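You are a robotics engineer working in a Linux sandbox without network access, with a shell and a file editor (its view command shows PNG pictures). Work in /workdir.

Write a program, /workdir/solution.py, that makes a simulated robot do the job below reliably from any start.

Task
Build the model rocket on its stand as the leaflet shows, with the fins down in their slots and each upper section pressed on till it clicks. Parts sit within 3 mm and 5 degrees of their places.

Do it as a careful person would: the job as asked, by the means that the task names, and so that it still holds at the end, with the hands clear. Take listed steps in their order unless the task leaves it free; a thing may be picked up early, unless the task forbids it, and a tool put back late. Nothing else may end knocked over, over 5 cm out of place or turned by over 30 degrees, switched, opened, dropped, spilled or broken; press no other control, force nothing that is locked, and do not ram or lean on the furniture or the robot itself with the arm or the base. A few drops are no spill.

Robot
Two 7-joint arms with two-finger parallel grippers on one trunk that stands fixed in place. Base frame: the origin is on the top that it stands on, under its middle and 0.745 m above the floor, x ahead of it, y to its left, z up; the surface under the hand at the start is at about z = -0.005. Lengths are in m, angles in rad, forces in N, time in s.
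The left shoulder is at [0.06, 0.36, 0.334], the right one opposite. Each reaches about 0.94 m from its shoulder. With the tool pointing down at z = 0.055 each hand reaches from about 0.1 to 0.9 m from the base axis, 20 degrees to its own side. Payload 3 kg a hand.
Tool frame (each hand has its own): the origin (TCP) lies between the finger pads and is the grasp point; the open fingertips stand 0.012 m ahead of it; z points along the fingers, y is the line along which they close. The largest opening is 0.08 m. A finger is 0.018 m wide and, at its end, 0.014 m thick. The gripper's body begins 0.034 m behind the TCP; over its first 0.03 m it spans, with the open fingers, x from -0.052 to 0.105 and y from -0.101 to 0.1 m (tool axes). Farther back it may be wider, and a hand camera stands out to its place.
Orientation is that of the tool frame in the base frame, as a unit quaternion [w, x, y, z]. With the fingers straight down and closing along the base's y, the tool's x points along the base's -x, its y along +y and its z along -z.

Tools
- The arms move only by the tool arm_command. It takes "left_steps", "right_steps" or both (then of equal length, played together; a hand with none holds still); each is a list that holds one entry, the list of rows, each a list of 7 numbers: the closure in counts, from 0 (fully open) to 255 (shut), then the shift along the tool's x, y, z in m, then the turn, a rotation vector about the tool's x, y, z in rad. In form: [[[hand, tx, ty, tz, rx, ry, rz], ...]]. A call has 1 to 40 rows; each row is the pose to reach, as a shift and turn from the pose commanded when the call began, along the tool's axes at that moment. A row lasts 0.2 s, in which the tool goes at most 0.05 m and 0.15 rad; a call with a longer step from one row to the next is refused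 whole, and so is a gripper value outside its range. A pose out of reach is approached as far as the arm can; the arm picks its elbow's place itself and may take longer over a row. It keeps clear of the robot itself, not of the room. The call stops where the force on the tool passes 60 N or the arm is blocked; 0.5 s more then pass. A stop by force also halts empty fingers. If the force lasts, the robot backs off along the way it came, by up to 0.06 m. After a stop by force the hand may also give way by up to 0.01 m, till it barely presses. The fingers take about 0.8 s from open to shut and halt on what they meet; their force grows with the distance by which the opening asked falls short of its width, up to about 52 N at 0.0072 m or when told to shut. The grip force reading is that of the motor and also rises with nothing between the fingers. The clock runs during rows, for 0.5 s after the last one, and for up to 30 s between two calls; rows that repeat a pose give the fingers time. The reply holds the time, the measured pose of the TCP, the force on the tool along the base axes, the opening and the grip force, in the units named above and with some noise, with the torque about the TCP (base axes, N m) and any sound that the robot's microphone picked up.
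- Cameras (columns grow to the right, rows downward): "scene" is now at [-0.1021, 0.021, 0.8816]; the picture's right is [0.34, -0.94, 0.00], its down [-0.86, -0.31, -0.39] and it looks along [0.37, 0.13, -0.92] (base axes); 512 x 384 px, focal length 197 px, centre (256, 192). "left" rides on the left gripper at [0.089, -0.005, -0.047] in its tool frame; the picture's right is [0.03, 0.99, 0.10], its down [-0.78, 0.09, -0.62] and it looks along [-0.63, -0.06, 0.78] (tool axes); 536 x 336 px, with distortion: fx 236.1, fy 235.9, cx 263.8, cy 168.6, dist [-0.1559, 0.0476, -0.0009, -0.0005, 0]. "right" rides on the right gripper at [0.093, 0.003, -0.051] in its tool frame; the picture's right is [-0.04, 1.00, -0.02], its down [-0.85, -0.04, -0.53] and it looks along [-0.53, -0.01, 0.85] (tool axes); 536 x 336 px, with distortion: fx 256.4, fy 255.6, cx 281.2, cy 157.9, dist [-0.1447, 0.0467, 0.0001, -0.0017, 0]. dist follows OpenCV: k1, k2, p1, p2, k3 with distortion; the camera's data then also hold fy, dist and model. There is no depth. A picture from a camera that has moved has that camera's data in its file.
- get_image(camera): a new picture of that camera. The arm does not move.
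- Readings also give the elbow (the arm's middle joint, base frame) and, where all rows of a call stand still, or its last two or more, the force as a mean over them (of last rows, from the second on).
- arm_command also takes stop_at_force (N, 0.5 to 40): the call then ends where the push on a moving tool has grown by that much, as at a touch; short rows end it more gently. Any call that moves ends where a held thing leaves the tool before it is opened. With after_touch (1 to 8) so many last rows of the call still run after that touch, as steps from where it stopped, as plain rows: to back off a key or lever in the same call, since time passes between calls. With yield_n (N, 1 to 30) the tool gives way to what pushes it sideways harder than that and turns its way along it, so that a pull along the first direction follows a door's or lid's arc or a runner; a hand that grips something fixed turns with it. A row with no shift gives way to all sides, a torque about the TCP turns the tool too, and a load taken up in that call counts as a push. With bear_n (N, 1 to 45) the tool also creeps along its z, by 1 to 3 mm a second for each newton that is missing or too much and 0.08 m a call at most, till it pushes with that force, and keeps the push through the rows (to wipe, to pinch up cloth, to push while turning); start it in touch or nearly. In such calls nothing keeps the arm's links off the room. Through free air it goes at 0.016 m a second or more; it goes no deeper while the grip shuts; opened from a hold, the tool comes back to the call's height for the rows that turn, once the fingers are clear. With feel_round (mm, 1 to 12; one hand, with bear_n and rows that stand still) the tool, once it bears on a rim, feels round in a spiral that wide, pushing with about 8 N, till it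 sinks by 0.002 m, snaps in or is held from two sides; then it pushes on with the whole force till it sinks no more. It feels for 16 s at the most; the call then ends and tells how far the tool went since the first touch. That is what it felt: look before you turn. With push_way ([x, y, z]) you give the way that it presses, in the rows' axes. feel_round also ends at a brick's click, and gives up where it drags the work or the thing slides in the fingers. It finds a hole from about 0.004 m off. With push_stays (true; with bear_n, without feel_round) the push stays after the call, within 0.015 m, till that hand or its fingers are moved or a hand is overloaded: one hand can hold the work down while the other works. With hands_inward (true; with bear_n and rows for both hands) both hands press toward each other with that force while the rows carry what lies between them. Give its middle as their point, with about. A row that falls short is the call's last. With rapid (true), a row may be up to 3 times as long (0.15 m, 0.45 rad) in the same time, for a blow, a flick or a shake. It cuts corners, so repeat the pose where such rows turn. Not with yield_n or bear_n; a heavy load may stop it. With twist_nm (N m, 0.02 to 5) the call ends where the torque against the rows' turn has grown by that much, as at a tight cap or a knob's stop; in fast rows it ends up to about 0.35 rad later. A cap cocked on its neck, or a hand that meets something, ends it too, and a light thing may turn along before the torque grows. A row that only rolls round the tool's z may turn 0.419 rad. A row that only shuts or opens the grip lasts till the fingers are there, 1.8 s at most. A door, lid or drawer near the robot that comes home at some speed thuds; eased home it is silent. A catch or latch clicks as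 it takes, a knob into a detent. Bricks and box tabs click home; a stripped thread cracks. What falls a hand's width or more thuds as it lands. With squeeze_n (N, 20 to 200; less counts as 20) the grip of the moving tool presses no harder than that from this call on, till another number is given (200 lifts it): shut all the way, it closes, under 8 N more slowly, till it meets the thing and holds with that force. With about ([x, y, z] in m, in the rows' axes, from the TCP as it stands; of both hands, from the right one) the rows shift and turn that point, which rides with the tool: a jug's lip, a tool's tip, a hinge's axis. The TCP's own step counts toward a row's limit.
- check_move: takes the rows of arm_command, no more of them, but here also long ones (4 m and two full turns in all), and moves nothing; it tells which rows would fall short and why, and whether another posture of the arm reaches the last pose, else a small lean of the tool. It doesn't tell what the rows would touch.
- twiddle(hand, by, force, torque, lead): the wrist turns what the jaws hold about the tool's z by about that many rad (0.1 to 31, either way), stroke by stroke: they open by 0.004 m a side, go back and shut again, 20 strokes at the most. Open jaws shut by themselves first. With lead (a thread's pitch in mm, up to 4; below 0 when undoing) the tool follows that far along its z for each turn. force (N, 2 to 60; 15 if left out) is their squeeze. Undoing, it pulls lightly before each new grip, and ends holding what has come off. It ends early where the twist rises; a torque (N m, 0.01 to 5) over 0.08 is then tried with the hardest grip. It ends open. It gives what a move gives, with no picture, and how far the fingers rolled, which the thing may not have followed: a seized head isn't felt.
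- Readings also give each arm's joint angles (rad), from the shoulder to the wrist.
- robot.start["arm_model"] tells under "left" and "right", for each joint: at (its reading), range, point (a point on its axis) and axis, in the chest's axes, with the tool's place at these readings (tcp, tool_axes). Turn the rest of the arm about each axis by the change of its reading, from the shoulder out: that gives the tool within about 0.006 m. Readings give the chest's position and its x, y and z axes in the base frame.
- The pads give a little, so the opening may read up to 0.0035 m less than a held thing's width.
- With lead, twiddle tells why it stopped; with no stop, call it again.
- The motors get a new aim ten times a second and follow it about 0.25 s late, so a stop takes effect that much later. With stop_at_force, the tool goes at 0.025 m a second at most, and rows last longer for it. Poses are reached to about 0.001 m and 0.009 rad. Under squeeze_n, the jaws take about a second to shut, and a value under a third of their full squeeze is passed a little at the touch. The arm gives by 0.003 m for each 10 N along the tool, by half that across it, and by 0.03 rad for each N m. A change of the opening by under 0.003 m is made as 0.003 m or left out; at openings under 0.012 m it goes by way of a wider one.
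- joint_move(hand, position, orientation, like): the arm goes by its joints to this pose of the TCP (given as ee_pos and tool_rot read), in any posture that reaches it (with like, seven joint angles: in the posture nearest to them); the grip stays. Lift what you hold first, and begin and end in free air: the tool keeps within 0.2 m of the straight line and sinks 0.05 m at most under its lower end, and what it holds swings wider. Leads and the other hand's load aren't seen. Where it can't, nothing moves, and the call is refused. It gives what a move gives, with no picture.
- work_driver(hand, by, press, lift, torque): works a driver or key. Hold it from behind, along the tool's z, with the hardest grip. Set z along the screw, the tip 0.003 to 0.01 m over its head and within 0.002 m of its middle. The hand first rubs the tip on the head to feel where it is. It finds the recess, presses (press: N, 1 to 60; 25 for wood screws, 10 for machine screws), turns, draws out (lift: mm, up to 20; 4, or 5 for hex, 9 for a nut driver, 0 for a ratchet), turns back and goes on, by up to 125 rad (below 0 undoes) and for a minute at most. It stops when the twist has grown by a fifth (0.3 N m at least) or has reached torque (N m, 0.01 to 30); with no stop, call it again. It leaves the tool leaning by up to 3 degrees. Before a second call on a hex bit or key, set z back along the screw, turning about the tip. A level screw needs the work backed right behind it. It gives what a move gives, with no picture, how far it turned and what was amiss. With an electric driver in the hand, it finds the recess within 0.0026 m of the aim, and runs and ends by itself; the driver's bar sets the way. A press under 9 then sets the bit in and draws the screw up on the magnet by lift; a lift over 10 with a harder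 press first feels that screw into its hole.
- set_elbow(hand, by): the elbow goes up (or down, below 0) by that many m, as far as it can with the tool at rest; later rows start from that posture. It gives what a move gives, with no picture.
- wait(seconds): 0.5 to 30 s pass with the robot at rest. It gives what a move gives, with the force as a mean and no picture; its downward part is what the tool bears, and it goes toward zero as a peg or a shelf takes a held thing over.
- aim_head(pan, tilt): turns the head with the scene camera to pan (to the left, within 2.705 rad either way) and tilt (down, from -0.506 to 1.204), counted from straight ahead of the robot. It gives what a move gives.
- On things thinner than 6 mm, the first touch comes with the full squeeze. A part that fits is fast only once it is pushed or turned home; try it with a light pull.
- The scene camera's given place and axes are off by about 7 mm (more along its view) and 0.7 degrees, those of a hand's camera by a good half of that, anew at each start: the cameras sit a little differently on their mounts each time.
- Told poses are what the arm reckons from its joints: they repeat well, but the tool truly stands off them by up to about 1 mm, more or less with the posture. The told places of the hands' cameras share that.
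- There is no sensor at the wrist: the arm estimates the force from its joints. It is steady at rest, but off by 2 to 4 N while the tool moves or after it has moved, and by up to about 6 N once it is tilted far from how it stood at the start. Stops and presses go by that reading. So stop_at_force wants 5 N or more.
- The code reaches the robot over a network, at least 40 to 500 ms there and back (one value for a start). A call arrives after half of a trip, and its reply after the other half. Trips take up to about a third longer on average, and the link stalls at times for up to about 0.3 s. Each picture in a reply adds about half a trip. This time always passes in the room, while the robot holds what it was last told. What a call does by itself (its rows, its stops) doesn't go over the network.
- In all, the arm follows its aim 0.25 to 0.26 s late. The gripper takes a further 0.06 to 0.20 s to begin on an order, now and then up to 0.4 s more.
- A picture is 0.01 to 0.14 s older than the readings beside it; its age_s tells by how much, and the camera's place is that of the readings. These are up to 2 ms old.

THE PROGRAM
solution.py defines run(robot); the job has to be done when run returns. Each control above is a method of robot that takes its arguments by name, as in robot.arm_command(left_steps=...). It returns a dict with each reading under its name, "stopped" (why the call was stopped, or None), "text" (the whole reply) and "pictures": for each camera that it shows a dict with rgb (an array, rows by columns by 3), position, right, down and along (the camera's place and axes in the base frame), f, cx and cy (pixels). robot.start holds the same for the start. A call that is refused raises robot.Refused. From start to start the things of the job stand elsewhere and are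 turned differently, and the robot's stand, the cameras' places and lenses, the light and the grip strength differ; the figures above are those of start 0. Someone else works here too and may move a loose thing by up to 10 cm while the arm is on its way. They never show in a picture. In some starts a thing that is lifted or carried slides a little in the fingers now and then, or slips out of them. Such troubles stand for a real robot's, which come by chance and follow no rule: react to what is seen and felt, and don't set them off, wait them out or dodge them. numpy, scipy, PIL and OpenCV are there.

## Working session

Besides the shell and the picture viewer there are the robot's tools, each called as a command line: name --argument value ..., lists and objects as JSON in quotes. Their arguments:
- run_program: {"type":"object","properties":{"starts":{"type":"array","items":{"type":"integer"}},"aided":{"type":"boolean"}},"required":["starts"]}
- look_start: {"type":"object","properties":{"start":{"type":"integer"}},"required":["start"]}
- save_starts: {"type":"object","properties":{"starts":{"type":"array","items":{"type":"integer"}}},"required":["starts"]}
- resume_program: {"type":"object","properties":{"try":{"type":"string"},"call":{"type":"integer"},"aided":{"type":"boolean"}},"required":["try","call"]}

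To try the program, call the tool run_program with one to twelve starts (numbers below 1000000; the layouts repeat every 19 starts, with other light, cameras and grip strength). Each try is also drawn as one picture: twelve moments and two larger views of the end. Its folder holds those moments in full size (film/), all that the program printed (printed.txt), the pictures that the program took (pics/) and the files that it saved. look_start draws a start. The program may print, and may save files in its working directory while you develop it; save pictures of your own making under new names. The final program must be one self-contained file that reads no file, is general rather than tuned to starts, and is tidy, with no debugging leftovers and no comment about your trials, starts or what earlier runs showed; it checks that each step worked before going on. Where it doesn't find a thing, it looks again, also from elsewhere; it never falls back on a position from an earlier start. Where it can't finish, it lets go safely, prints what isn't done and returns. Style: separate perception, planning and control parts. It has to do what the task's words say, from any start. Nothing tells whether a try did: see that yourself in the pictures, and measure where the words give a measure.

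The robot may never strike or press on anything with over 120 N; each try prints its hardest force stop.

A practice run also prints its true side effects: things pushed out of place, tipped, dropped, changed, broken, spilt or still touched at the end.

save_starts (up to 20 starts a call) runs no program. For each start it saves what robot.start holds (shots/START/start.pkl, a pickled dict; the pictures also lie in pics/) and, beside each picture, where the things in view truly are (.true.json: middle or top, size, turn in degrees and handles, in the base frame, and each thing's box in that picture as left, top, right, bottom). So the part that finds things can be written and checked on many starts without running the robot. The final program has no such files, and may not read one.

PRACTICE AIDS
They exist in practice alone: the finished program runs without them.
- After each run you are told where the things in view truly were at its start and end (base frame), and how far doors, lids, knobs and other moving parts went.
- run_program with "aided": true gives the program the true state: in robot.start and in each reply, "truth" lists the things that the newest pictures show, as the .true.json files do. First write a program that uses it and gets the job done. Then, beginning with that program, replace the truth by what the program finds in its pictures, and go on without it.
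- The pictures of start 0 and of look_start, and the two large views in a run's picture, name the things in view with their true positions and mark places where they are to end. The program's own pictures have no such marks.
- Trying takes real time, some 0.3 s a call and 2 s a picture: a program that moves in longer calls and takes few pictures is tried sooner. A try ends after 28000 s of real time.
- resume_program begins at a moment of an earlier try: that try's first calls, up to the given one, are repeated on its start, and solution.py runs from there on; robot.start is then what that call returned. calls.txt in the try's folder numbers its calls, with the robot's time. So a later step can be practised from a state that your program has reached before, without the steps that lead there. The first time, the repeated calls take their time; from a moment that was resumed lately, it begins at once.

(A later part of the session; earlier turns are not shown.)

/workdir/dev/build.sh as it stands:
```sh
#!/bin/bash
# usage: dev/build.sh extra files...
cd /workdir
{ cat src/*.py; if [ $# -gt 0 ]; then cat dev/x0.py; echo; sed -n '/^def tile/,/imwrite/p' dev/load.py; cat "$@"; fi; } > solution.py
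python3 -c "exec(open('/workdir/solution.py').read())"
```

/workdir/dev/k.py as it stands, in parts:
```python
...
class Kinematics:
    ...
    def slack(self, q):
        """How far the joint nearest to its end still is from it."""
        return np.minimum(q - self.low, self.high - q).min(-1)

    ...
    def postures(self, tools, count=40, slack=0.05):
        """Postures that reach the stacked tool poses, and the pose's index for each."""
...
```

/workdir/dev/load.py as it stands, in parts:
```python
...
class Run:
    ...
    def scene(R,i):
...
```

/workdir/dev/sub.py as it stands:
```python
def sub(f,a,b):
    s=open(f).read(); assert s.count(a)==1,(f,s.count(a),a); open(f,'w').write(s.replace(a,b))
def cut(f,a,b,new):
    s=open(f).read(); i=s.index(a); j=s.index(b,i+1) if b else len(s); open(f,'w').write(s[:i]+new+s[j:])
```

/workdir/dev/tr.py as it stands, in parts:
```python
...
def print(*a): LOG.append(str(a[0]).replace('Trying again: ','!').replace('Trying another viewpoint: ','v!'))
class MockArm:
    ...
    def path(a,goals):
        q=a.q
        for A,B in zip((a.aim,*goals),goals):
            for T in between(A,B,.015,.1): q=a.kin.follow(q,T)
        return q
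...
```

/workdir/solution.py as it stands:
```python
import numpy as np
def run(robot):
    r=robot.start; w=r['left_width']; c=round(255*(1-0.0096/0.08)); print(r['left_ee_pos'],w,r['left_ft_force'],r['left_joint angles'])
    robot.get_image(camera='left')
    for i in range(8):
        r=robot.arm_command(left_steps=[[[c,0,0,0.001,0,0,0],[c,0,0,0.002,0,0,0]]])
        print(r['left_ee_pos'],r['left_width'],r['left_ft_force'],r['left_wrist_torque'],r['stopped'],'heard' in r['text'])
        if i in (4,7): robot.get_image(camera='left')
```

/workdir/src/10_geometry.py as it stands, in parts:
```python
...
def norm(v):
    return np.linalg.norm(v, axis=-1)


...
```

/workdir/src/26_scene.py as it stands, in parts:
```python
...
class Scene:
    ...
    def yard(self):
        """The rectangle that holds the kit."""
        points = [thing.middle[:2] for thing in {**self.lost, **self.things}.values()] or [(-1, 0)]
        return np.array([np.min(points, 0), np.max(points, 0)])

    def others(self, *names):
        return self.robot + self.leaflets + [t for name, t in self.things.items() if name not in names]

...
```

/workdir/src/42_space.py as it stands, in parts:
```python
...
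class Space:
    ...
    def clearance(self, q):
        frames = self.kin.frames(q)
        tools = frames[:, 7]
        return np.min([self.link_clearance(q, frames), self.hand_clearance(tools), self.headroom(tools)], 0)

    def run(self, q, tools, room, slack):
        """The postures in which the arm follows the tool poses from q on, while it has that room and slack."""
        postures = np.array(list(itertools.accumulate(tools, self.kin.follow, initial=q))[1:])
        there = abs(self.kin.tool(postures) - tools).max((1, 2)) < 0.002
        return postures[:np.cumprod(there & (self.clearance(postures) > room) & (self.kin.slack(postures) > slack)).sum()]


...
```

```bash
cd /workdir && cat src/44_plan.py
```

```text
# ======================================================================================
# PLANNING: how to hold a part, where to take it from and where to leave it
# ======================================================================================

TICK = np.radians(10)
ROUND = turn("z", np.arange(36) * TICK)
FINGERTIP = 0.012   # the fingertips stand that far ahead of the tool's origin
STAND_OFF = 0.075   # the open hand comes and goes that far along its fingers
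HOVER = 0.04        # a held part comes and goes that far above where it is free

# Where the left hand's camera looks over the table from, at which spot, and its roll.
SURVEY = (((0.5, 0.12, 0.58), (0.48, 0.1), 0), ((0.3, 0.04, 0.48), (0.22, 0.08), -1.57),
          ((0.42, 0.35, 0.58), (0.47, 0.3), 0.6), ((0.36, 0.6, 0.55), (0.36, 0.55), 0))


@dataclasses.dataclass(eq=False)
class Hold:
    """The tool's pose in the frame of a part, the part's width there and the opening to use."""

    pose: np.ndarray
    width: float
    opening: float
    cost: float = 0.0
    by_edges: bool = False


@dataclasses.dataclass(eq=False)
class Berth:
    """Poses in which a part may be left, each with a cost, and from how far above it comes."""

    poses: np.ndarray
    costs: np.ndarray = 0.0
    rise: float = HOVER


@dataclasses.dataclass(eq=False)
class Station:
    """A hand holds a part at that pose; its postures at the stand-off and at the hover."""

    side: str
    hold: Hold
    part: np.ndarray
    back: np.ndarray
    high: np.ndarray
    cost: float = 0.0

    @property
    def tool(self):
        return self.part @ self.hold.pose


# For each kind: the best lean of the fingers from the part's downward axis in degrees, and places
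# for the middle of the pads as (x, z, width) in mm, the best first.
GRIPS = {CAN: (0, [(0, 38, 42), (0, 24, 42)]),
         FIN: (8, [(24, 26, 4.1), (30, 21, 4.1)]),
         TUBE: (-65, [(0, 46, 42), (0, 26, 42), (0, 64, 42)]),
         BAY: (-65, [(0, 13, 42), (0, 50, 32)]),
         CONE: (-72, [(0, 14, 32), (0, 33, 31)])}


@functools.lru_cache(maxsize=20)
def holds(kind, size):
    """The ways to hold a part, the best first."""
    best_lean, places = GRIPS[kind]
    body, found = solids_of(Thing(kind, np.eye(4), size)), []
    # How the tool lies at the pads' place: as usual; else the other way round, or by the fingertips.
    manners = [(shift(0, 0, -3 * MM), 0),
               (shift(0, 0, -3 * MM) @ turn("z", np.pi), 2.5) if kind is FIN else (shift(0, 0, -7.5 * MM), 1.5)]
    for (rank, (x, z, width)), change, (manner, extra) in itertools.product(
            enumerate(places), range(-180, 180, 10), manners):
        T = shift(mm([x, 0, z]) * size) @ turn("y", np.radians(180 + best_lean + change)) @ manner
        if all((solid.distance(carry(T, HAND_BALLS)) > HAND_BALLS[:, 3] + 2 * MM).all() for solid in body):
            foot_hidden = best_lean + change > 30
            cost, width = 0.7 * rank + min(abs(change) / 35, 2) + extra + 1.5 * foot_hidden, width * MM * size
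            found += [Hold(T, width, width + 0.022, cost), Hold(T, width, width + 0.011, cost + 0.8)]
    return sorted(found, key=lambda hold: hold.cost)


@functools.lru_cache(maxsize=2)
def edge_holds(size):
    """The ways to hold a fin that lies flat, by two of its edges, that leave its faces to the other hand."""
    found = []
    for rest, (place, width, across, rank), side, lean in itertools.product(
            FIN.rests[1:], (((5, 0, 20), 40, 0, 0), ((25.3, 0, 8), 50.7, 2, 1)), (1, -1), (0, .3, -.3, .6, -.6)):
        fin = at_rest(FIN, rest, size)
        lowest = frame(-UP, side * fin.pose[:3, across], (*fin.place(*place)[:2, 3], 0.0045))
        T = inv(fin.pose) @ lowest @ turn("y", lean) @ shift(0.008 * np.sign(lean), 0, -FINGERTIP)
        for room, extra in ((0.018, 0), (0.008, 0.8)):
            hold = Hold(T, width * MM * size, width * MM * size + room, rank + 2 * abs(lean) + extra, True)
            found += [dataclasses.replace(hold, cost=hold.cost + second.cost)
                      for second in second_holds(hold, size, 0.008)[:1]]
    return found


def second_holds(first, size, gap):
    """The holds on a fin, the best first, that keep the gap from the hand that has the first one."""
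    return [second for second in holds(FIN, size)[:40] if hands_apart(first, second) > gap]


def pushing_holds(part):
    """The ways to push a part down: as it is carried or, far better, with the fingertips on a round part's top."""
    found = holds(part.kind, part.size)[:30]
    if part.kind is not FIN:
        radius, height = part.kind.shape.side[-1] * part.size
        leans = np.array((0, 0.12, 1.45, np.pi / 2) + (() if part.kind is CONE else (0.6, 0.9)))
        found += [Hold(shift(0, 0, height + 0.017) @ turn("y", np.pi + lean) @ shift(0, 0, -3 * MM), 0.0,
                       max(0.0, 2 * radius - 0.018), abs(lean) + 3 * abs(np.sin(2 * lean)) - 12)
                  for lean in np.union1d(leans, -leans)]
    return found


def turning_holds(size):
    """The ways to hold the fin can by its spigot, with the lowest corners of the pads just over the fins."""
    return [Hold(shift(0, 0, (50 * size + 9 * np.cos(lean) + 9 * abs(np.sin(lean))) * MM) @ turn("y", np.pi + lean)
                 @ shift(0, 0, -3 * MM), 0.036 * size, 0.036 * size + 0.018, abs(lean))
            for lean in (0, -0.3, 0.3, -0.6, 0.6, -0.9)]


def end_holds(part):
    """The ways to hold a round part by its two ends, if the fingers open that wide."""
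    length = np.ptp(part.kind.shape.corners[:, 2]) * part.size
    return [Hold(frame((1, 0, 0), (0, side, 0), (-0.007, 0, length / 2)), length, min(length + 0.02, 0.08))
            for side in (1, -1) if part.kind is not FIN and length < 0.074]


def hands_apart(first, second):
    """The gap between two open hands that have those holds on one part."""
    a, b = (np.c_[carry(hold.pose, hand_balls(hold.opening)), hand_balls(0)[:, 3]] for hold in (first, second))
    return (cdist(a[:, :3], b[:, :3]) - a[:, 3:] - b[:, 3]).min()


def spin_in(part, hold):
    """How a part that is given in the tool frame is turned about its own axis against the hold."""
    return np.eye(4) if part.kind is FIN else inv(aligned(part.pose, inv(hold.pose))) @ part.pose


def between_pads(part, hold):
    """A part that is given in the tool frame, as it lies once the pads have centred it."""
    spin = spin_in(part, hold)
    slip = to_step(part.pose @ inv(spin) @ hold.pose) * [1, 0, 1, 0, 1, 0]
    return part.at(from_step(slip) @ inv(hold.pose) @ spin)


def spins(part):
    """The turns of a part about its axis, in degrees, that make no difference to a hand."""
    if part.kind is FIN:
        return np.zeros(1)
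    if part.stands_round:
        return np.arange(0, 360, 10)
    downward = np.degrees(bearing(-part.pose[2]))
    return downward + np.add.outer([0, 180], np.arange(-20, 21, 5)).ravel()


def same_poses(part):
    return part.pose @ turn("z", np.radians(spins(part)))


def touch_points(part, way):
    """Where fingertips can move a fallen part along the way: on a flat fin, behind a part, or on one that rolls."""
    if part.kind is FIN and abs(part.pose[2, 1]) > 0.7:
        return [part.place(x, 0, z)[:3, 3] + UP * 0.007 for x, z in ((20, 16), (14, 29), (37, 9), (14, 6))]
    ahead, extents = unit(way), part.corners - part.middle
    behind = part.middle + ahead * ((extents @ ahead).min() - 0.025) - UP * 0.004
    on_top = part.middle - ahead * 0.007 + UP * (extents[:, 2].max() + 0.003)
    rolls = part.kind is not FIN and not part.stands_round and abs(ahead @ part.pose[:3, 2]) < 0.3
    return [behind, on_top] if rolls else [behind]


def shortfall(value, wanted):
    return np.maximum(0, 1 - value / wanted) ** 2


def cheapest(stations):
    return min(filter(None, stations), key=lambda station: station.cost, default=None)


class Planner:
    """Chooses holds, postures and viewpoints for the scene as it is known."""

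    AWKWARD = 3.0   # a fin that costs that much more than at the best is worth turning the can for

    def __init__(self, scene, kins):
        self.scene, self.kins = scene, kins
        self.failures = []     # stations at which something went wrong
        self.dead_spots = []   # places from which no hand could take the part
        self.trunk = trunk_solids([kin.shoulder for kin in kins.values()])

    def start_afresh(self):
        self.failures, self.dead_spots = [], []

    def parking(self, side):
        mirror = self.kins[side].mirror
        return np.array([-1.5 * mirror, -0.25, 0, -1.9, 0, 1.65, 0.78 * mirror])

    def space(self, side, opening, without=None, load=None, other_arm=None):
        """The arm's free space; load is a part in the tool frame. By default the other arm is parked."""
        scene, mate = self.scene, other(side)
        things = [thing for name, thing in scene.things.items() if name != without]
        things += [thing for name, thing in scene.lost.items() if name == STAND.name]
        solids = sum((solids_of(thing) for thing in things + scene.leaflets + scene.clutter), self.trunk)
        other_arm = other_arm or arm_obstacle(self.kins[mate], self.parking(mate))
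        hand = np.vstack([hand_balls(opening)] + ([load_balls(load)] if load else []))
        return Space(self.kins[side], solids, other_arm, scene.floor, scene.yard, hand)

    def wary(self, space):
        """That space, less the room that the rocket may take if somebody shifts it."""
        rocket, space = {**self.scene.lost, **self.scene.things}.get(STAND.name), copy.copy(space)
        if rocket:
            space.solids = space.solids + [Solid(rocket.pose, (0, 0, np.ptp(rocket.corners[:, 2])), 0.12)]
        return space

    def over_table(self, points, margin, top):
        """The planes round the room up to that height over what is known to be table, and over the points."""
        scene = self.scene
        ground = np.vstack([points] + [thing.middle for thing in scene.others() + list(scene.lost.values())]) * [1, 1, 0]
        posts = np.vstack(box((-margin, margin), (-margin, margin), (-1, top)))
        return ConvexHull((np.maximum(ground, [0.07, -9, 0])[:, None] + posts).reshape(-1, 3)).equations

    def fenced(self, space, ends):
        """That space for a load on its way between two postures: low, and over the table."""
        space, tcps = copy.copy(space), space.kin.tool(ends)[:, :3, 3]
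        space.fence = self.over_table(tcps, 0.05, tcps[:, 2].max() + 0.12)
        return space

    def survey_postures(self, side, mount):
        """For each shot of the survey, the postures that take it."""
        kin, flip = self.kins[side], -self.kins[side].mirror
        for eye, target, roll in SURVEY[::flip]:
            eye, target = np.array([eye, (*target, 0)]) * [1, flip, 1]
            camera = frame(target - eye, heading(flip * roll + np.pi / 2), eye)
            yield kin.postures((camera @ inv(mount))[None], 60, 0.15)[0]

    def lookouts(self, side, mount, target, distance, suits, loaded):
        """Postures from which the hand's camera sees the target past any load, along a way that suits."""
        cameras, aside = [], turn("y", [-0.45, 0.45] if loaded else [0])
        for slope, angle in itertools.product((0.75, 1.0, 1.25), np.arange(12) * np.pi / 6):
            way = heading(angle) * np.cos(slope) + UP * np.sin(slope)
            eye = target + way * distance
            if suits(way) and self.scene.open_to(target, eye):
                cameras.append(frame(-way, heading(angle - np.pi / 2), eye) @ aside)
        return self.kins[side].postures(np.reshape(cameras, (-1, 4, 4)) @ inv(mount), 24, 0.25)[0]

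    def stations(self, side, name, hold, poses, rise, other_arm=None, near=None):
        """For each pose of the part, the cost to take or leave it there, and the two postures for that."""
        kin, space = self.kins[side], self.space(side, hold.opening, name, other_arm=other_arm)
        costs, postures = np.full(len(poses), np.inf), np.zeros((len(poses), 2, 7))
        height = space.table_clearance(poses @ hold.pose)
        chosen = np.flatnonzero(height > 1.2 * MM)
        tools = poses[chosen] @ hold.pose
        legs = np.array([[tools @ shift(0, 0, -STAND_OFF * share), raised(tools, rise * share)]
                         for share in (0, 0.3, 0.6, 1)])
        room = space.hand_clearance(legs, table=False).min((0, 1))
        free = room > 1.5 * MM
        if not free.any():
            return costs, postures
        q, index = kin.postures(tools[free], 28 if len(poses) > 12 else 50, 0.12)
        index = np.flatnonzero(free)[index]
        ends = kin.follow(np.array([q, q]), legs[-1][:, index], 3)
        slack = np.minimum(kin.slack(q), kin.slack(ends).min(0))
        sweep = (norm(ends - q) / [[STAND_OFF], [rise]]).max(0)
        cost = (4 * shortfall(slack, 0.6) + 0.15 * np.maximum(sweep - 3, 0) + 2 * shortfall(room[index], 0.012)
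                + shortfall(height[chosen[index]], 0.005) + 0.05 * np.sum(q[:, [2, 4]] ** 2, 1))
        cost += 0 if near is None else 0.4 * norm(q - near)
        order = [i for i in np.lexsort((cost, index)) if slack[i] > 0.1 and sweep[i] < 11]
        order = [i for n, i in enumerate(order) if n < 10 or index[order[n - 10]] != index[i]]
        gaps = space.link_clearance(np.vstack([q[order], *ends[:, order]])).reshape(3, -1).min(0)
        for i, gap in zip(order, gaps):
            total, j = cost[i] + 2 * shortfall(gap, 0.03), chosen[index[i]]
            if gap > 0 and total < costs[j]:
                costs[j], postures[j] = total, ends[:, i]
        return costs, postures

    def taking(self, side, name, hold):
        return self.stations(side, name, hold, same_poses(self.scene.things[name]), HOVER + 0.02)

    def leaving(self, side, name, hold, berth):
        return self.stations(side, name, hold, berth.poses, berth.rise)

    def berth(self, kind):
        """The places in the rocket for a part of that kind."""
        joint, seats = JOINTS[kind], self.scene.seats(kind)
        poses, costs = seats if kind is FIN else shift(seats[0, :3, 3]) @ ROUND, 0.0
        if kind is CAN:
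            costs = np.tile(self.slot_costs(poses).reshape(3, -1).sum(0), 3)
        return Berth(poses, costs - np.min(costs), HOVER + joint.depth * MM + 0.04 * joint.clicks)

    def slot_costs(self, can_poses):
        """For poses of the can, how much harder than at the best it is to bring a fin to its first slot."""
        size, joint = self.scene.size, JOINTS[FIN]
        seats = can_poses @ shift(mm(joint.seat) * size)
        fins = [name for name in self.scene.loose(FIN) if name in self.scene.things]
        costs = np.full(len(seats), 20.0)
        for hold, side in itertools.product(holds(FIN, size)[:20], SIDES):
            base = hold.cost + min([self.taking(side, name, hold)[0][0] for name in fins] + [6])
            worth = costs > base + 0.7
            if worth.any():
                later = self.stations(side, STAND.name, hold, seats[worth], HOVER + joint.depth * MM)[0]
                costs[worth] = np.minimum(costs[worth], base + later)
        costs -= costs.min()
        return np.minimum(costs, self.AWKWARD + 0.15 * (costs - self.AWKWARD))

    def can_turn(self):
        """If every free slot is awkward, a station at the fitted can and motions that turn it; else None."""
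        can = self.scene.base(FIN)
        costs = self.slot_costs(can.pose @ ROUND)
        slots = [round(bearing(can.local(seat[:3, 3])) / TICK) for seat in self.scene.seats(FIN)]
        costs = np.array([np.roll(costs, -slot) for slot in slots])
        angles = wrap(np.arange(len(ROUND)) * TICK)
        angle = angles[(2 * costs.min(0) + costs.sum(0) + 0.5 * abs(angles)).argmin()]
        if costs[:, 0].min() < self.AWKWARD or not angle:
            return None
        motions = self.swing(angle)
        strokes = dict(stroke for hold, side in itertools.product(turning_holds(can.size), SIDES)
                       for stroke in self.strokes(side, hold, can.pose @ ROUND, motions))
        return (cheapest(strokes), strokes[cheapest(strokes)]) if strokes else None

    def swing(self, angle):
        """Motions that turn the can by the angle; first they ease the stand away from what a fin would strike."""
        rocket, space = self.scene.rocket, self.space("left", 0, STAND.name)
        axis = shift(rocket.pose[:3, 3])
        turns = axis @ turn("z", np.linspace(0, angle, round(abs(angle) / TICK) + 1)) @ inv(axis)
        swept, ways = carry(turns, rocket.corners).reshape(-1, 3), lattice([0.015, 0.015, 0], 0.005)
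        gaps = space.ball_clearance(swept + ways[:, None], np.zeros(len(swept)), False)
        return shift(ways[(np.minimum(gaps, -0.004) - 0.3 * norm(ways)).argmax()]) @ turns

    def strokes(self, side, hold, poses, motions):
        """The best stations at the can, each with those of the motions after which the hand can still leave."""
        kin, space = self.kins[side], self.space(side, hold.opening, STAND.name)
        costs, postures = self.stations(side, None, hold, poses, HOVER)
        for i in np.flatnonzero(costs < min(costs.min() + 3, 99)):
            tools = motions @ poses[i] @ hold.pose
            q = space.run(postures[i, 1], tools, 2 * MM, 0.15)
            exits = kin.follow(q, raised(tools[:len(q)], HOVER), 3)
            count = np.flatnonzero(space.clearance(exits) > 2 * MM).max(initial=0) + 1
            if count > 1:
                cost = hold.cost + costs[i] + 0.7 * (len(motions) - count) + self.dislike(side, tools[0])
                yield Station(side, hold, poses[i], *postures[i], cost), motions[:count]

    def pick(self, name, berth):
        """The station to take the part from so that it can be left in the berth, or None."""
        part, best, best_cost = self.scene.things[name], None, np.inf
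        for hold, side in itertools.product(holds(part.kind, part.size), SIDES):
            base = hold.cost + self.penalty(side, hold)
            if base + 0.3 > best_cost:
                continue
            costs, postures = self.taking(side, name, hold)
            if base + costs.min() < best_cost:
                later = self.leaving(side, name, hold, berth)[0]
                costs = base + costs + [(later + np.roll(berth.costs, round(spin / 10))).min()
                                        for spin in spins(part)]
                i = costs.argmin()
                if costs[i] < best_cost:
                    best, best_cost = Station(side, hold, same_poses(part)[i], *postures[i], costs[i]), costs[i]
        return best

    def penalty(self, side, hold):
        """What a choice costs for being like those that have failed."""
        return sum(1 + 3 * np.exp(-norm(to_step(inv(hold.pose) @ failed.hold.pose) * np.repeat([50, 2], 3)))
                   for failed in self.failures if failed.side == side)

    def place(self, side, name, hold, berth, near=None):
        """The station to leave a part in the berth with that hold, if possible near that posture; or None."""
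        costs, postures = self.stations(side, name, hold, berth.poses, berth.rise, near=near)
        costs = costs + berth.costs + hold.cost + [self.dislike(side, T @ hold.pose) for T in berth.poses]
        i = costs.argmin()
        return Station(side, hold, berth.poses[i], *postures[i], costs[i]) if np.isfinite(costs[i]) else None

    def dislike(self, side, tool):
        """What a tool pose costs for being near those that have failed."""
        return sum(6 * np.exp(-norm(to_step(inv(tool) @ failed.tool) * np.repeat([20, 2], 3)))
                   for failed in self.failures if failed.side == side)

    def visit(self, name, choice):
        """The station at the part, where it is, with one of the holds; or None."""
        berth = Berth(same_poses(self.scene.things[name]))
        return cheapest(self.place(side, name, hold, berth) for hold, side in itertools.product(choice, SIDES))

    def exchange(self, side, name, hold, berth):
        """Stations in mid-air at which the hand gives its fin to the other, which is to bring it to the berth."""
        mate, kin = other(side), self.kins[side]
        turns = Rotation.create_group("I").as_matrix()
        poses = np.array([pose(R, (x, 0, 0.4)) for R in turns for x in (0.33, 0.45)])
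        costs, postures = self.stations(side, name, hold, poses, HOVER)
        seconds = second_holds(hold, self.scene.size, 0.006)
        for second in sorted(seconds[:16], key=lambda second: second.cost + self.penalty(mate, second)
                             + min(self.leaving(mate, name, second, berth)[0].min(), 8)):
            totals = costs + self.stations(mate, name, second, poses, HOVER)[0]
            for i in np.argsort(totals)[:min(5, np.isfinite(totals).sum())]:
                giver = arm_obstacle(kin, kin.follow(postures[i, 1], poses[i] @ hold.pose), hold.width)
                cost, ends = self.stations(mate, name, second, poses[i:i + 1], 0.001, giver)
                if np.isfinite(cost[0]):
                    return Station(side, hold, poses[i], *postures[i]), Station(mate, second, poses[i], *ends[0])
        return None

    def openness(self, name, points):
        """How good places for the part the points are: with room all round and near the middle of the yard."""
        scene, points = self.scene, points * [1, 1, 0] + UP * (self.scene.floor + 0.02)
        solids = self.space("left", 0, name).solids
        low, high = (np.min([solid.distance(points + UP * up) for solid in solids], 0) for up in (0, 0.08))
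        beyond = (np.c_[points, np.ones(len(points))] @ self.over_table(points[:0], 0.03, 1).T).max(1).clip(0)
        return np.minimum(low, 0.08) + np.minimum(high, 0.13) - 0.15 * norm(points[:, :2] - scene.yard.mean(0)) - 3 * beyond

    def table_poses(self, name, parts, near):
        """Poses like those of the parts just over a few free places; those in one row are the same to a hand."""
        scene = self.scene
        grid = level_grid(scene.yard + [[-0.08], [0.08]], scene.floor + 0.003, 0.02).reshape(-1, 3)
        grid = grid[self.space("left", 0, name).ball_clearance(grid[:, None] + UP * 0.02, np.array([0.06]), False) > 0]
        spots = thin_out(grid, self.openness(name, grid) - 0.1 * norm(grid - near), 0.1)[:4]
        poses = [shift(spot) @ yaw @ shift(-part.middle * [1, 1, 0]) @ part.pose
                 for part in parts for spot in spots for yaw in ROUND[::3]]
        return np.reshape(poses, (-1, 1, 4, 4)) @ (ROUND[:1] if name in FINS else ROUND[::18])

    def refuge(self, name, part, hold, near):
        """A berth on the table for a held part: at rest if possible, else under fingers that point down."""
        hanging = part.at(turn("y", np.pi) @ part.pose @ inv(spin_in(part, hold)))
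        hanging = hanging.at(raised(hanging.pose, max(FINGERTIP, -hanging.corners[:, 2].min())))
        resting = [at_rest(part.kind, rest, part.size) for rest in part.kind.rests]
        poses = self.table_poses(name, resting + [hanging], near).reshape(-1, 4, 4)
        return Berth(poses, np.repeat([0] * len(resting) + [20], len(poses) // (len(resting) + 1)))

    def stopover(self, name, rest, berth):
        """A berth on the table where the part can be left in that rest, and brought on to the given one; or None."""
        part = self.scene.things[name]
        poses = self.table_poses(name, [at_rest(part.kind, rest, part.size)], part.middle)
        costs, limit = np.full((2, len(poses)), np.inf), np.inf
        for hold, side in itertools.product(holds(part.kind, part.size), SIDES):
            if hold.cost > limit or not len(poses):
                break
            ends = np.array([self.taking(side, name, hold)[0].min() + self.penalty(side, hold),
                             self.leaving(side, name, hold, berth)[0].min()]) + hold.cost
            if (ends < np.median(costs, 1)).any():
                there = self.leaving(side, name, hold, Berth(poses.reshape(-1, 4, 4)))[0]
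                costs = np.minimum(costs, ends[:, None] + there.reshape(len(poses), -1).min(1))
                if np.isfinite(costs.sum(0).min()):
                    limit = min(limit, hold.cost + 0.7)
        return Berth(poses[costs.sum(0).argmin()]) if np.isfinite(limit) else None

    def ways_out(self, name):
        """Short level ways along which the part can move without pushing anything else, the best first."""
        part, space = self.scene.things[name], self.space("left", 0, name)
        ways = np.vstack([length * ROUND[::2, :3, 0] for length in (0.04, 0.08, 0.13)])
        swept = part.corners + (np.linspace(0, 1, 14)[:, None, None] * ways)[:, :, None]
        gaps = space.ball_clearance(swept, np.zeros(len(part.corners)), False)
        ways = ways[gaps.min(0) > np.minimum(gaps[0], 0) - 0.003]
        stale = np.exp(-(cdist(part.middle + ways, self.dead_spots) / 0.04) ** 2).sum(1)
        return ways[np.argsort(0.1 * stale - self.openness(name, part.middle + ways))]

    def nudge(self, name):
        """A station from which a hand can tow or push a fallen part toward the open, and its way; or None."""
        part = self.scene.things[name]
        self.dead_spots.append(part.middle)
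        towing = self.steepest(name, end_holds(part), part.pose @ ROUND)
        pointing = functools.lru_cache(maxsize=None)(self.pointing)
        for way in self.ways_out(name):
            pushing = (station for tips in touch_points(part, way) for station in pointing(tuple(tips)))
            for station in itertools.chain(towing, pushing):
                tools = [station.tool] + between(station.tool, shift(way) @ station.tool, 0.01, 1)
                space = self.space(station.side, station.hold.opening, name)
                if len(space.run(station.back, tools, MM, 0.1)) == len(tools):
                    return station, way
        return None

    def pointing(self, tips):
        """Stations at which the tips of shut fingers are at that point."""
        leans = np.vstack([turn("y", np.pi + np.arange(-3, 4) * 0.35), turn("x", np.pi + np.array([-0.3, 0.3]))])
        poses = shift(tips) @ (ROUND[::2, None] @ leans).reshape(-1, 4, 4)
        return self.steepest(None, [Hold(shift(0, 0, -FINGERTIP), 0.0, 0.0)], poses)

    def steepest(self, name, choice, poses):
        """The best stations with one of the holds at one of the poses; the steeper the fingers, the better."""
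        found = []
        for hold, side in itertools.product(choice, SIDES):
            costs, postures = self.stations(side, name, hold, poses, MM)
            costs += [self.dislike(side, tool) + 5 * (1 + tool[2, 2]) for tool in poses @ hold.pose]
            found += [Station(side, hold, poses[i], *postures[i], costs[i]) for i in np.flatnonzero(costs < np.inf)]
        return sorted(found, key=lambda station: station.cost)[:20]
```

```bash
cd /workdir && cat > /tmp/e.py <<'EOF'
import sys; sys.path.insert(0,'dev')
from sub import sub, cut
sub('src/42_space.py','''        return postures[:np.cumprod(there & (self.clearance(postures) > room) & (self.kin.slack(postures) > slack)).sum()]
''','''        free = (self.clearance(postures) > room) & (self.kin.slack(postures) > slack)
        return postures[:np.cumprod(there & free).sum()]
''')
sub('src/44_plan.py','''        scene = self.scene
        ground = np.vstack([points] + [thing.middle for thing in scene.others() + list(scene.lost.values())]) * [1, 1, 0]
''','''        things = self.scene.others() + list(self.scene.lost.values())
        ground = np.vstack([points] + [thing.middle for thing in things]) * [1, 1, 0]
''')
sub('src/44_plan.py','''        return np.minimum(low, 0.08) + np.minimum(high, 0.13) - 0.15 * norm(points[:, :2] - scene.yard.mean(0)) - 3 * beyond
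''','''        off_middle = norm(points[:, :2] - scene.yard.mean(0))
        return np.minimum(low, 0.08) + np.minimum(high, 0.13) - 0.15 * off_middle - 3 * beyond
''')
EOF
python3 /tmp/e.py; dev/build.sh; awk 'length>120{print FILENAME": "FNR": "length}' solution.py
python3 - <<'EOF'
import ast,re,collections
s=open('/workdir/solution.py').read()
t=ast.parse(s)
names=set()
for n in ast.walk(t):
    if isinstance(n,(ast.FunctionDef,ast.ClassDef)): names.add(n.name)
    if isinstance(n,ast.Name) and isinstance(n.ctx,ast.Store) and n.id.isupper(): names.add(n.id)
    if isinstance(n,ast.Attribute) and isinstance(n.ctx,ast.Store): names.add(n.attr)
loads=collections.Counter()
for n in ast.walk(t):
    if isinstance(n,ast.Name) and isinstance(n.ctx,ast.Load): loads[n.id]+=1
    if isinstance(n,ast.Attribute) and isinstance(n.ctx,ast.Load): loads[n.attr]+=1
print([n for n in names if not loads[n]])
# unused locals / args
for f in ast.walk(t):
    if isinstance(f,ast.FunctionDef):
        st={n.id for n in ast.walk(f) if isinstance(n,ast.Name) and isinstance(n.ctx,ast.Store)}|{a.arg for a in f.args.args}
        ld={n.id for n in ast.walk(f) if isinstance(n,ast.Name) and isinstance(n.ctx,ast.Load)}
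        u=st-ld-{'_','self'}
        if u: print(f.name,u)
EOF
python3 -m pyflakes solution.py 2>&1 | head; grep -n "open(\|truth\|imwrite\|pickle" solution.py; wc solution.py
```

```text
[]
edges {'eye'}
python3.13: No module named pyflakes
  3069  18104 149836 solution.py
```

run_program --starts '[100,101,102,103]'

```text
start 100: the program ran to its end; ended at 622 s after 396 calls; force stops 0; side effects: none; picture: runs/039_start100/film.png
truly, at the start (base frame, m): rocket stand middle [0.146, -0.122, 0.026], turned -5.0 degrees; fin can middle [0.28, 0.206, 0.019], turned 155.0 degrees; rocket fin middle [0.37, -0.199, 0.017], turned 11.0 degrees; body tube middle [0.183, 0.039, 0.011], turned -135.0 degrees; payload bay middle [0.414, -0.001, 0.009], turned 132.0 degrees; nose cone middle [0.363, 0.093, 0.004], turned -119.0 degrees; leaflet middle [0.612, -0.096, 0.118], turned -77.0 degrees; fin holder middle [0.362, -0.15, -0.001], turned -79.0 degrees; leaflet middle [0.672, -0.536, 0.118], turned -78.0 degrees; planet carrier middle [0.483, -0.514, 0.003], turned -96.0 degrees; ring gear middle [0.35, -0.537, 0.006], turned -78.0 degrees; leaflet middle [0.486, 0.323, 0.118], turned 109.0 degrees; gearbox bridge middle [0.502, -0.712, -0.006], turned -33.0 degrees
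truly, at the end (base frame, m): rocket stand middle [0.146, -0.122, 0.026], turned -5.0 degrees; fin can middle [0.146, -0.121, 0.051], turned -178.0 degrees; rocket fin middle [0.147, -0.157, 0.047], turned -88.0 degrees; rocket fin middle [0.176, -0.102, 0.047], turned 32.0 degrees; body tube middle [0.146, -0.121, 0.115], turned 10.0 degrees; payload bay middle [0.146, -0.121, 0.181], turned 40.0 degrees; nose cone middle [0.146, -0.121, 0.233], turned 35.0 degrees
The rocket is built.

start 101: the program ran to its end; ended at 618 s after 443 calls; force stops 0; side effects: none; picture: runs/039_start101/film.png
truly, at the start (base frame, m): rocket stand middle [0.284, 0.05, 0.032], turned -7.0 degrees; fin can middle [0.111, -0.115, 0.025], turned 28.0 degrees; rocket fin middle [0.29, -0.167, 0.024], turned 2.0 degrees; rocket fin middle [0.287, -0.217, 0.024], turned 1.0 degrees; body tube middle [0.028, 0.187, 0.017], turned -78.0 degrees; payload bay middle [0.114, 0.214, 0.015], turned -100.0 degrees; nose cone middle [0.197, -0.088, 0.01], turned 162.0 degrees; planet carrier middle [0.576, -0.341, 0.009], turned -81.0 degrees; leaflet middle [0.541, -0.002, 0.129], turned -59.0 degrees; deck plate middle [0.761, 0.177, 0.016], turned -103.0 degrees; flight camera middle [0.546, 0.46, 0.007], turned 134.0 degrees; leaflet middle [0.318, 0.377, 0.129], turned 121.0 degrees; leaflet middle [0.767, -0.389, 0.129], turned -64.0 degrees; ring gear middle [0.459, -0.458, 0.011], turned -59.0 degrees; quadcopter frame middle [0.793, 0.396, 0.012], turned 113.0 degrees; stub antenna middle [0.495, 0.522, 0.012], turned 171.0 degrees
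truly, at the end (base frame, m): rocket stand middle [0.284, 0.05, 0.032], turned -7.0 degrees; fin can middle [0.284, 0.05, 0.057], turned -80.0 degrees; rocket fin middle [0.261, 0.078, 0.053], turned 130.0 degrees; rocket fin middle [0.319, 0.056, 0.053], turned 10.0 degrees; rocket fin middle [0.272, 0.015, 0.053], turned -110.0 degrees; body tube middle [0.284, 0.05, 0.122], turned -30.0 degrees; payload bay middle [0.284, 0.05, 0.189], turned -30.0 degrees; nose cone middle [0.284, 0.05, 0.241], turned -30.0 degrees
Trying again: fin can is not where it was.
The rocket is built.

start 102: the program ran to its end; ended at 743 s after 479 calls; force stops 0; side effects: none; picture: runs/039_start102/film.png
truly, at the start (base frame, m): rocket stand middle [0.165, 0.126, 0.031], turned 64.0 degrees; fin can middle [0.099, -0.032, 0.024], turned 128.0 degrees; rocket fin middle [0.332, -0.061, 0.022], turned -9.0 degrees; rocket fin middle [0.319, -0.113, 0.022], turned -10.0 degrees; body tube middle [0.374, 0.222, 0.015], turned 12.0 degrees; payload bay middle [0.393, 0.04, 0.014], turned 93.0 degrees; nose cone middle [0.249, 0.289, 0.009], turned 25.0 degrees; leaflet middle [0.603, -0.044, 0.122], turned -96.0 degrees; leaflet middle [0.545, 0.407, 0.122], turned 101.0 degrees; leaflet middle [0.571, -0.484, 0.122], turned -82.0 degrees; planet carrier middle [0.392, -0.372, 0.006], turned -55.0 degrees; fin holder middle [0.321, -0.113, 0.002], turned -100.0 degrees; yellow motor arm middle [0.985, -0.098, 0.016], turned -178.0 degrees
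truly, at the end (base frame, m): rocket stand middle [0.116, 0.101, 0.031], turned 68.0 degrees; fin can middle [0.117, 0.101, 0.058], turned 161.0 degrees; rocket fin middle [0.154, 0.107, 0.054], turned 11.0 degrees; rocket fin middle [0.092, 0.129, 0.054], turned 131.0 degrees; rocket fin middle [0.104, 0.064, 0.054], turned -109.0 degrees; body tube middle [0.117, 0.101, 0.126], turned -10.0 degrees; payload bay middle [0.117, 0.101, 0.196], turned -1.0 degrees; nose cone middle [0.117, 0.101, 0.251], turned 89.0 degrees
Looking again: stand is not where it was.
Trying again: nose cone has slipped out of the fingers.
The rocket is built.

start 103: the program ran to its end; ended at 526 s after 327 calls; force stops 0; side effects: none; picture: runs/039_start103/film.png
truly, at the start (base frame, m): rocket stand middle [0.151, -0.052, 0.035], turned 75.0 degrees; fin can middle [0.153, 0.253, 0.029], turned -160.0 degrees; rocket fin middle [0.23, -0.158, 0.027], turned 16.0 degrees; rocket fin middle [0.243, -0.204, 0.027], turned 16.0 degrees; rocket fin middle [0.257, -0.25, 0.027], turned 16.0 degrees; body tube middle [0.33, -0.022, 0.02], turned -145.0 degrees; payload bay middle [0.259, 0.149, 0.018], turned -95.0 degrees; nose cone middle [0.368, 0.072, 0.014], turned 178.0 degrees; leaflet middle [0.6, -0.044, 0.138], turned -80.0 degrees; planet carrier middle [0.479, -0.408, 0.012], turned -60.0 degrees; ring gear middle [0.345, -0.437, 0.014], turned -109.0 degrees; fin holder middle [0.244, -0.204, 0.008], turned -74.0 degrees; leaflet middle [0.677, -0.477, 0.138], turned -80.0 degrees; gearbox base middle [0.348, -0.614, 0.027], turned -60.0 degrees; gearbox bridge middle [0.494, -0.617, 0.004], turned -83.0 degrees; leaflet middle [0.514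, 0.388, 0.138], turned 151.0 degrees
truly, at the end (base frame, m): rocket stand middle [0.151, -0.052, 0.035], turned 75.0 degrees; fin can middle [0.151, -0.052, 0.061], turned -39.0 degrees; rocket fin middle [0.164, -0.086, 0.057], turned -69.0 degrees; rocket fin middle [0.175, -0.024, 0.057], turned 51.0 degrees; body tube middle [0.151, -0.052, 0.126], turned -10.0 degrees; payload bay middle [0.151, -0.052, 0.193], turned 20.0 degrees; nose cone middle [0.151, -0.052, 0.245], turned -6.0 degrees
The rocket is built.
```

View /workdir/runs/039_start100/film.png

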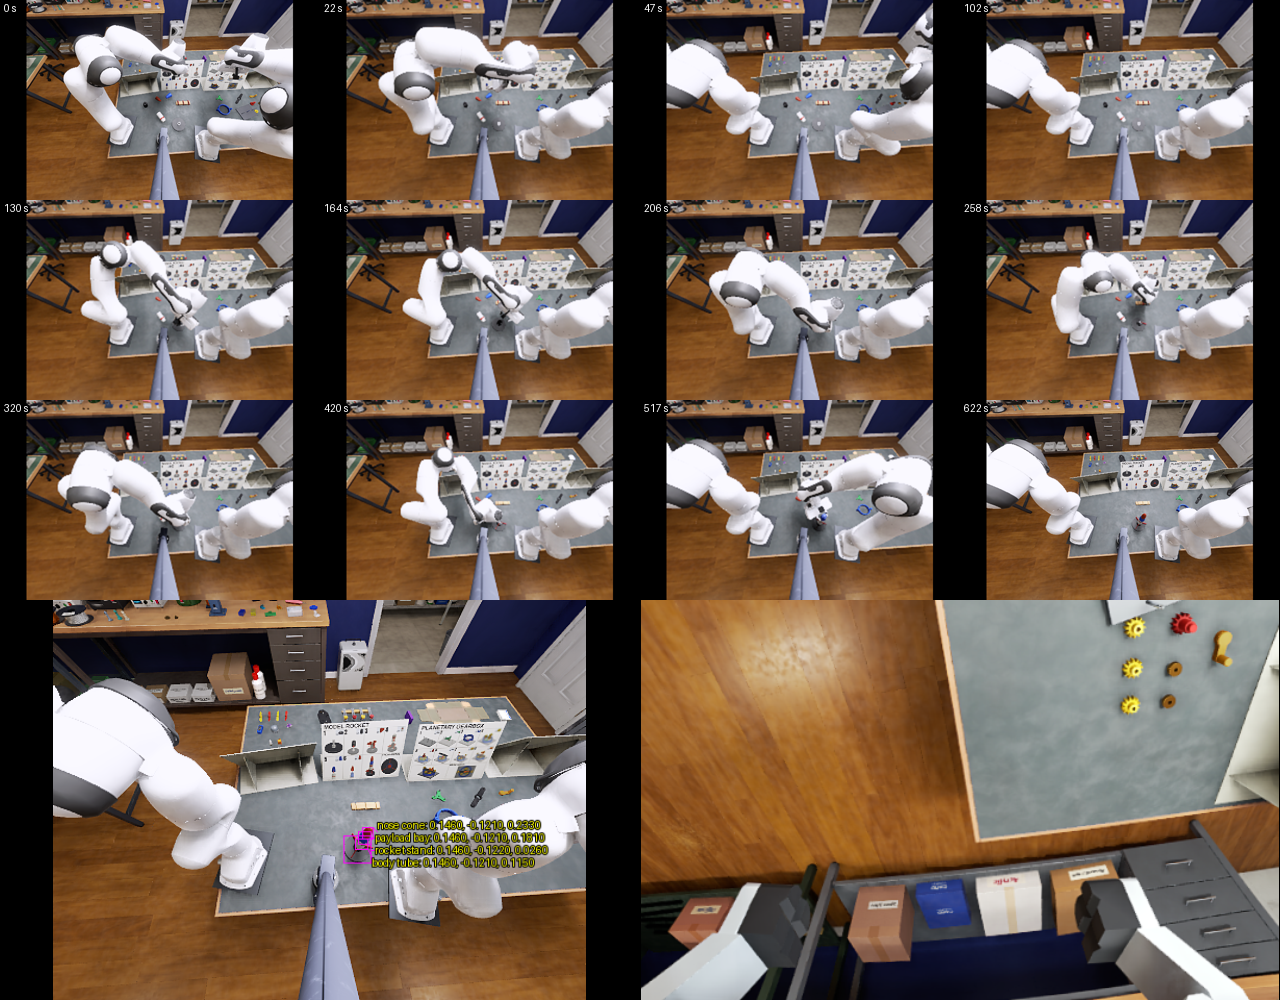

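```bash
cd /workdir && ls runs/039_start100 runs/039_start100/film; head -5 runs/039_start100/calls.txt; grep -c snap runs/039_start10*/calls.txt
```

```text
runs/039_start100:
calls.txt
film
film.png
pics
printed.txt
solution.py

runs/039_start100/film:
00_0s.png
01_22s.png
02_47s.png
03_102s.png
04_130s.png
05_164s.png
06_206s.png
07_258s.png
08_320s.png
09_420s.png
10_517s.png
11_622s.png
1 1.9 s arm_command
2 3.2 s wait
3 3.6 s get_image
4 5.6 s arm_command
5 6.9 s wait
runs/039_start100/calls.txt:0
runs/039_start101/calls.txt:0
runs/039_start102/calls.txt:0
runs/039_start103/calls.txt:0
```

```bash
cd /workdir && cat dev/cs.py; ls runs/039_start100/pics | grep png | wc -l; ls runs/039_start100/pics | tail -4; cat runs/039_start100/pics/$(ls runs/039_start100/pics | grep json | tail -1)
```

```text
# contact sheet of a run's pictures: cs.py RUN from to [cols] [scale]
import sys,glob,os,cv2,numpy as np
r,a,b=sys.argv[1],int(sys.argv[2]),int(sys.argv[3]); n=int(sys.argv[4]) if len(sys.argv)>4 else 6; k=float(sys.argv[5]) if len(sys.argv)>5 else .5
T=[];last=-9
for f in sorted(glob.glob(f'/workdir/runs/{r}/pics/*.png'),key=lambda f:int(os.path.basename(f).split('_')[0])):
    i=int(os.path.basename(f).split('_')[0])
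    if a<=i<=b and 'scene' not in f:
        if i-last==2: T.pop()
        last=i; im=cv2.resize(cv2.imread(f),None,fx=k,fy=k,interpolation=cv2.INTER_AREA); cv2.putText(im,os.path.basename(f)[:-4],(2,14),0,.5,(0,255,255),1); T.append(im)
while len(T)%n: T.append(T[0]*0)
cv2.imwrite('/workdir/v/a.png',np.vstack([np.hstack(T[i:i+n]) for i in range(0,len(T),n)]))
99
422_right.json
422_right.png
439_right.json
439_right.png
{"position": [0.2144, -0.0014, 0.3605], "right": [0.866, -0.5001, 0.0008], "down": [-0.3404, -0.5883, 0.7335], "along": [-0.3664, -0.6354, -0.6797], "f": 296.2, "cx": 270.6, "cy": 157.9, "fy": 296.3, "dist": [-0.1729, 0.0583, 0.0003, -0.0015, 0], "model": "radial", "age_s": 0.041}
```

```bash
cd /workdir && cat > dev/vf.py <<'EOF'
# crops of the rocket's foot from late pictures of different sides: vf.py RUN:x,y ...
import sys,glob,os,cv2,json,numpy as np
rows=[]
for arg in sys.argv[1:]:
    r,xy=arg.split(':'); P=np.array([*map(float,xy.split(',')),0.075])
    fs=sorted([f for f in glob.glob(f'/workdir/runs/{r}/pics/*.png') if 'scene' not in f],key=lambda f:int(os.path.basename(f).split('_')[0]))
    T=[];az=[]
    for f in fs[::-1][:len(fs)//2]:
        j=json.load(open(f[:-4]+'.json')); R=np.array([j['right'],j['down'],j['along']]); d=P-j['position']; l=R@d
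        if l[2]<0.05: continue
        K=np.array([[j['f'],0,j['cx']],[0,j['fy'],j['cy']],[0,0,1]]); im=cv2.imread(f)
        u=cv2.projectPoints(l[None],np.zeros(3),np.zeros(3),K,np.array(j['dist'],float))[0].ravel()
        if abs(l[0]/l[2])>1 or not(30<u[0]<506 and 20<u[1]<316): continue
        w=d/np.linalg.norm(d)
        if any(w@a>0.93 for a in az): continue
        az.append(w); h=0.095*j['f']/l[2]; s=125/h
        c=cv2.warpAffine(im,np.array([[s,0,125-s*u[0]],[0,s,125-s*u[1]]]),(250,250),flags=cv2.INTER_CUBIC)
        cv2.putText(c,r[9:]+' '+os.path.basename(f)[:-4],(2,14),0,.5,(0,255,255),1); T.append(c)
    T=T[:6]
    while len(T)<6: T.append(np.zeros((250,250,3),np.uint8))
    rows.append(np.hstack(T))
cv2.imwrite('/workdir/v/a.png',np.vstack(rows))
EOF
python3 dev/vf.py 039_start100:0.146,-0.122 039_start101:0.284,0.05 039_start102:0.116,0.101 039_start103:0.151,-0.052
```

```text
(no output)
```

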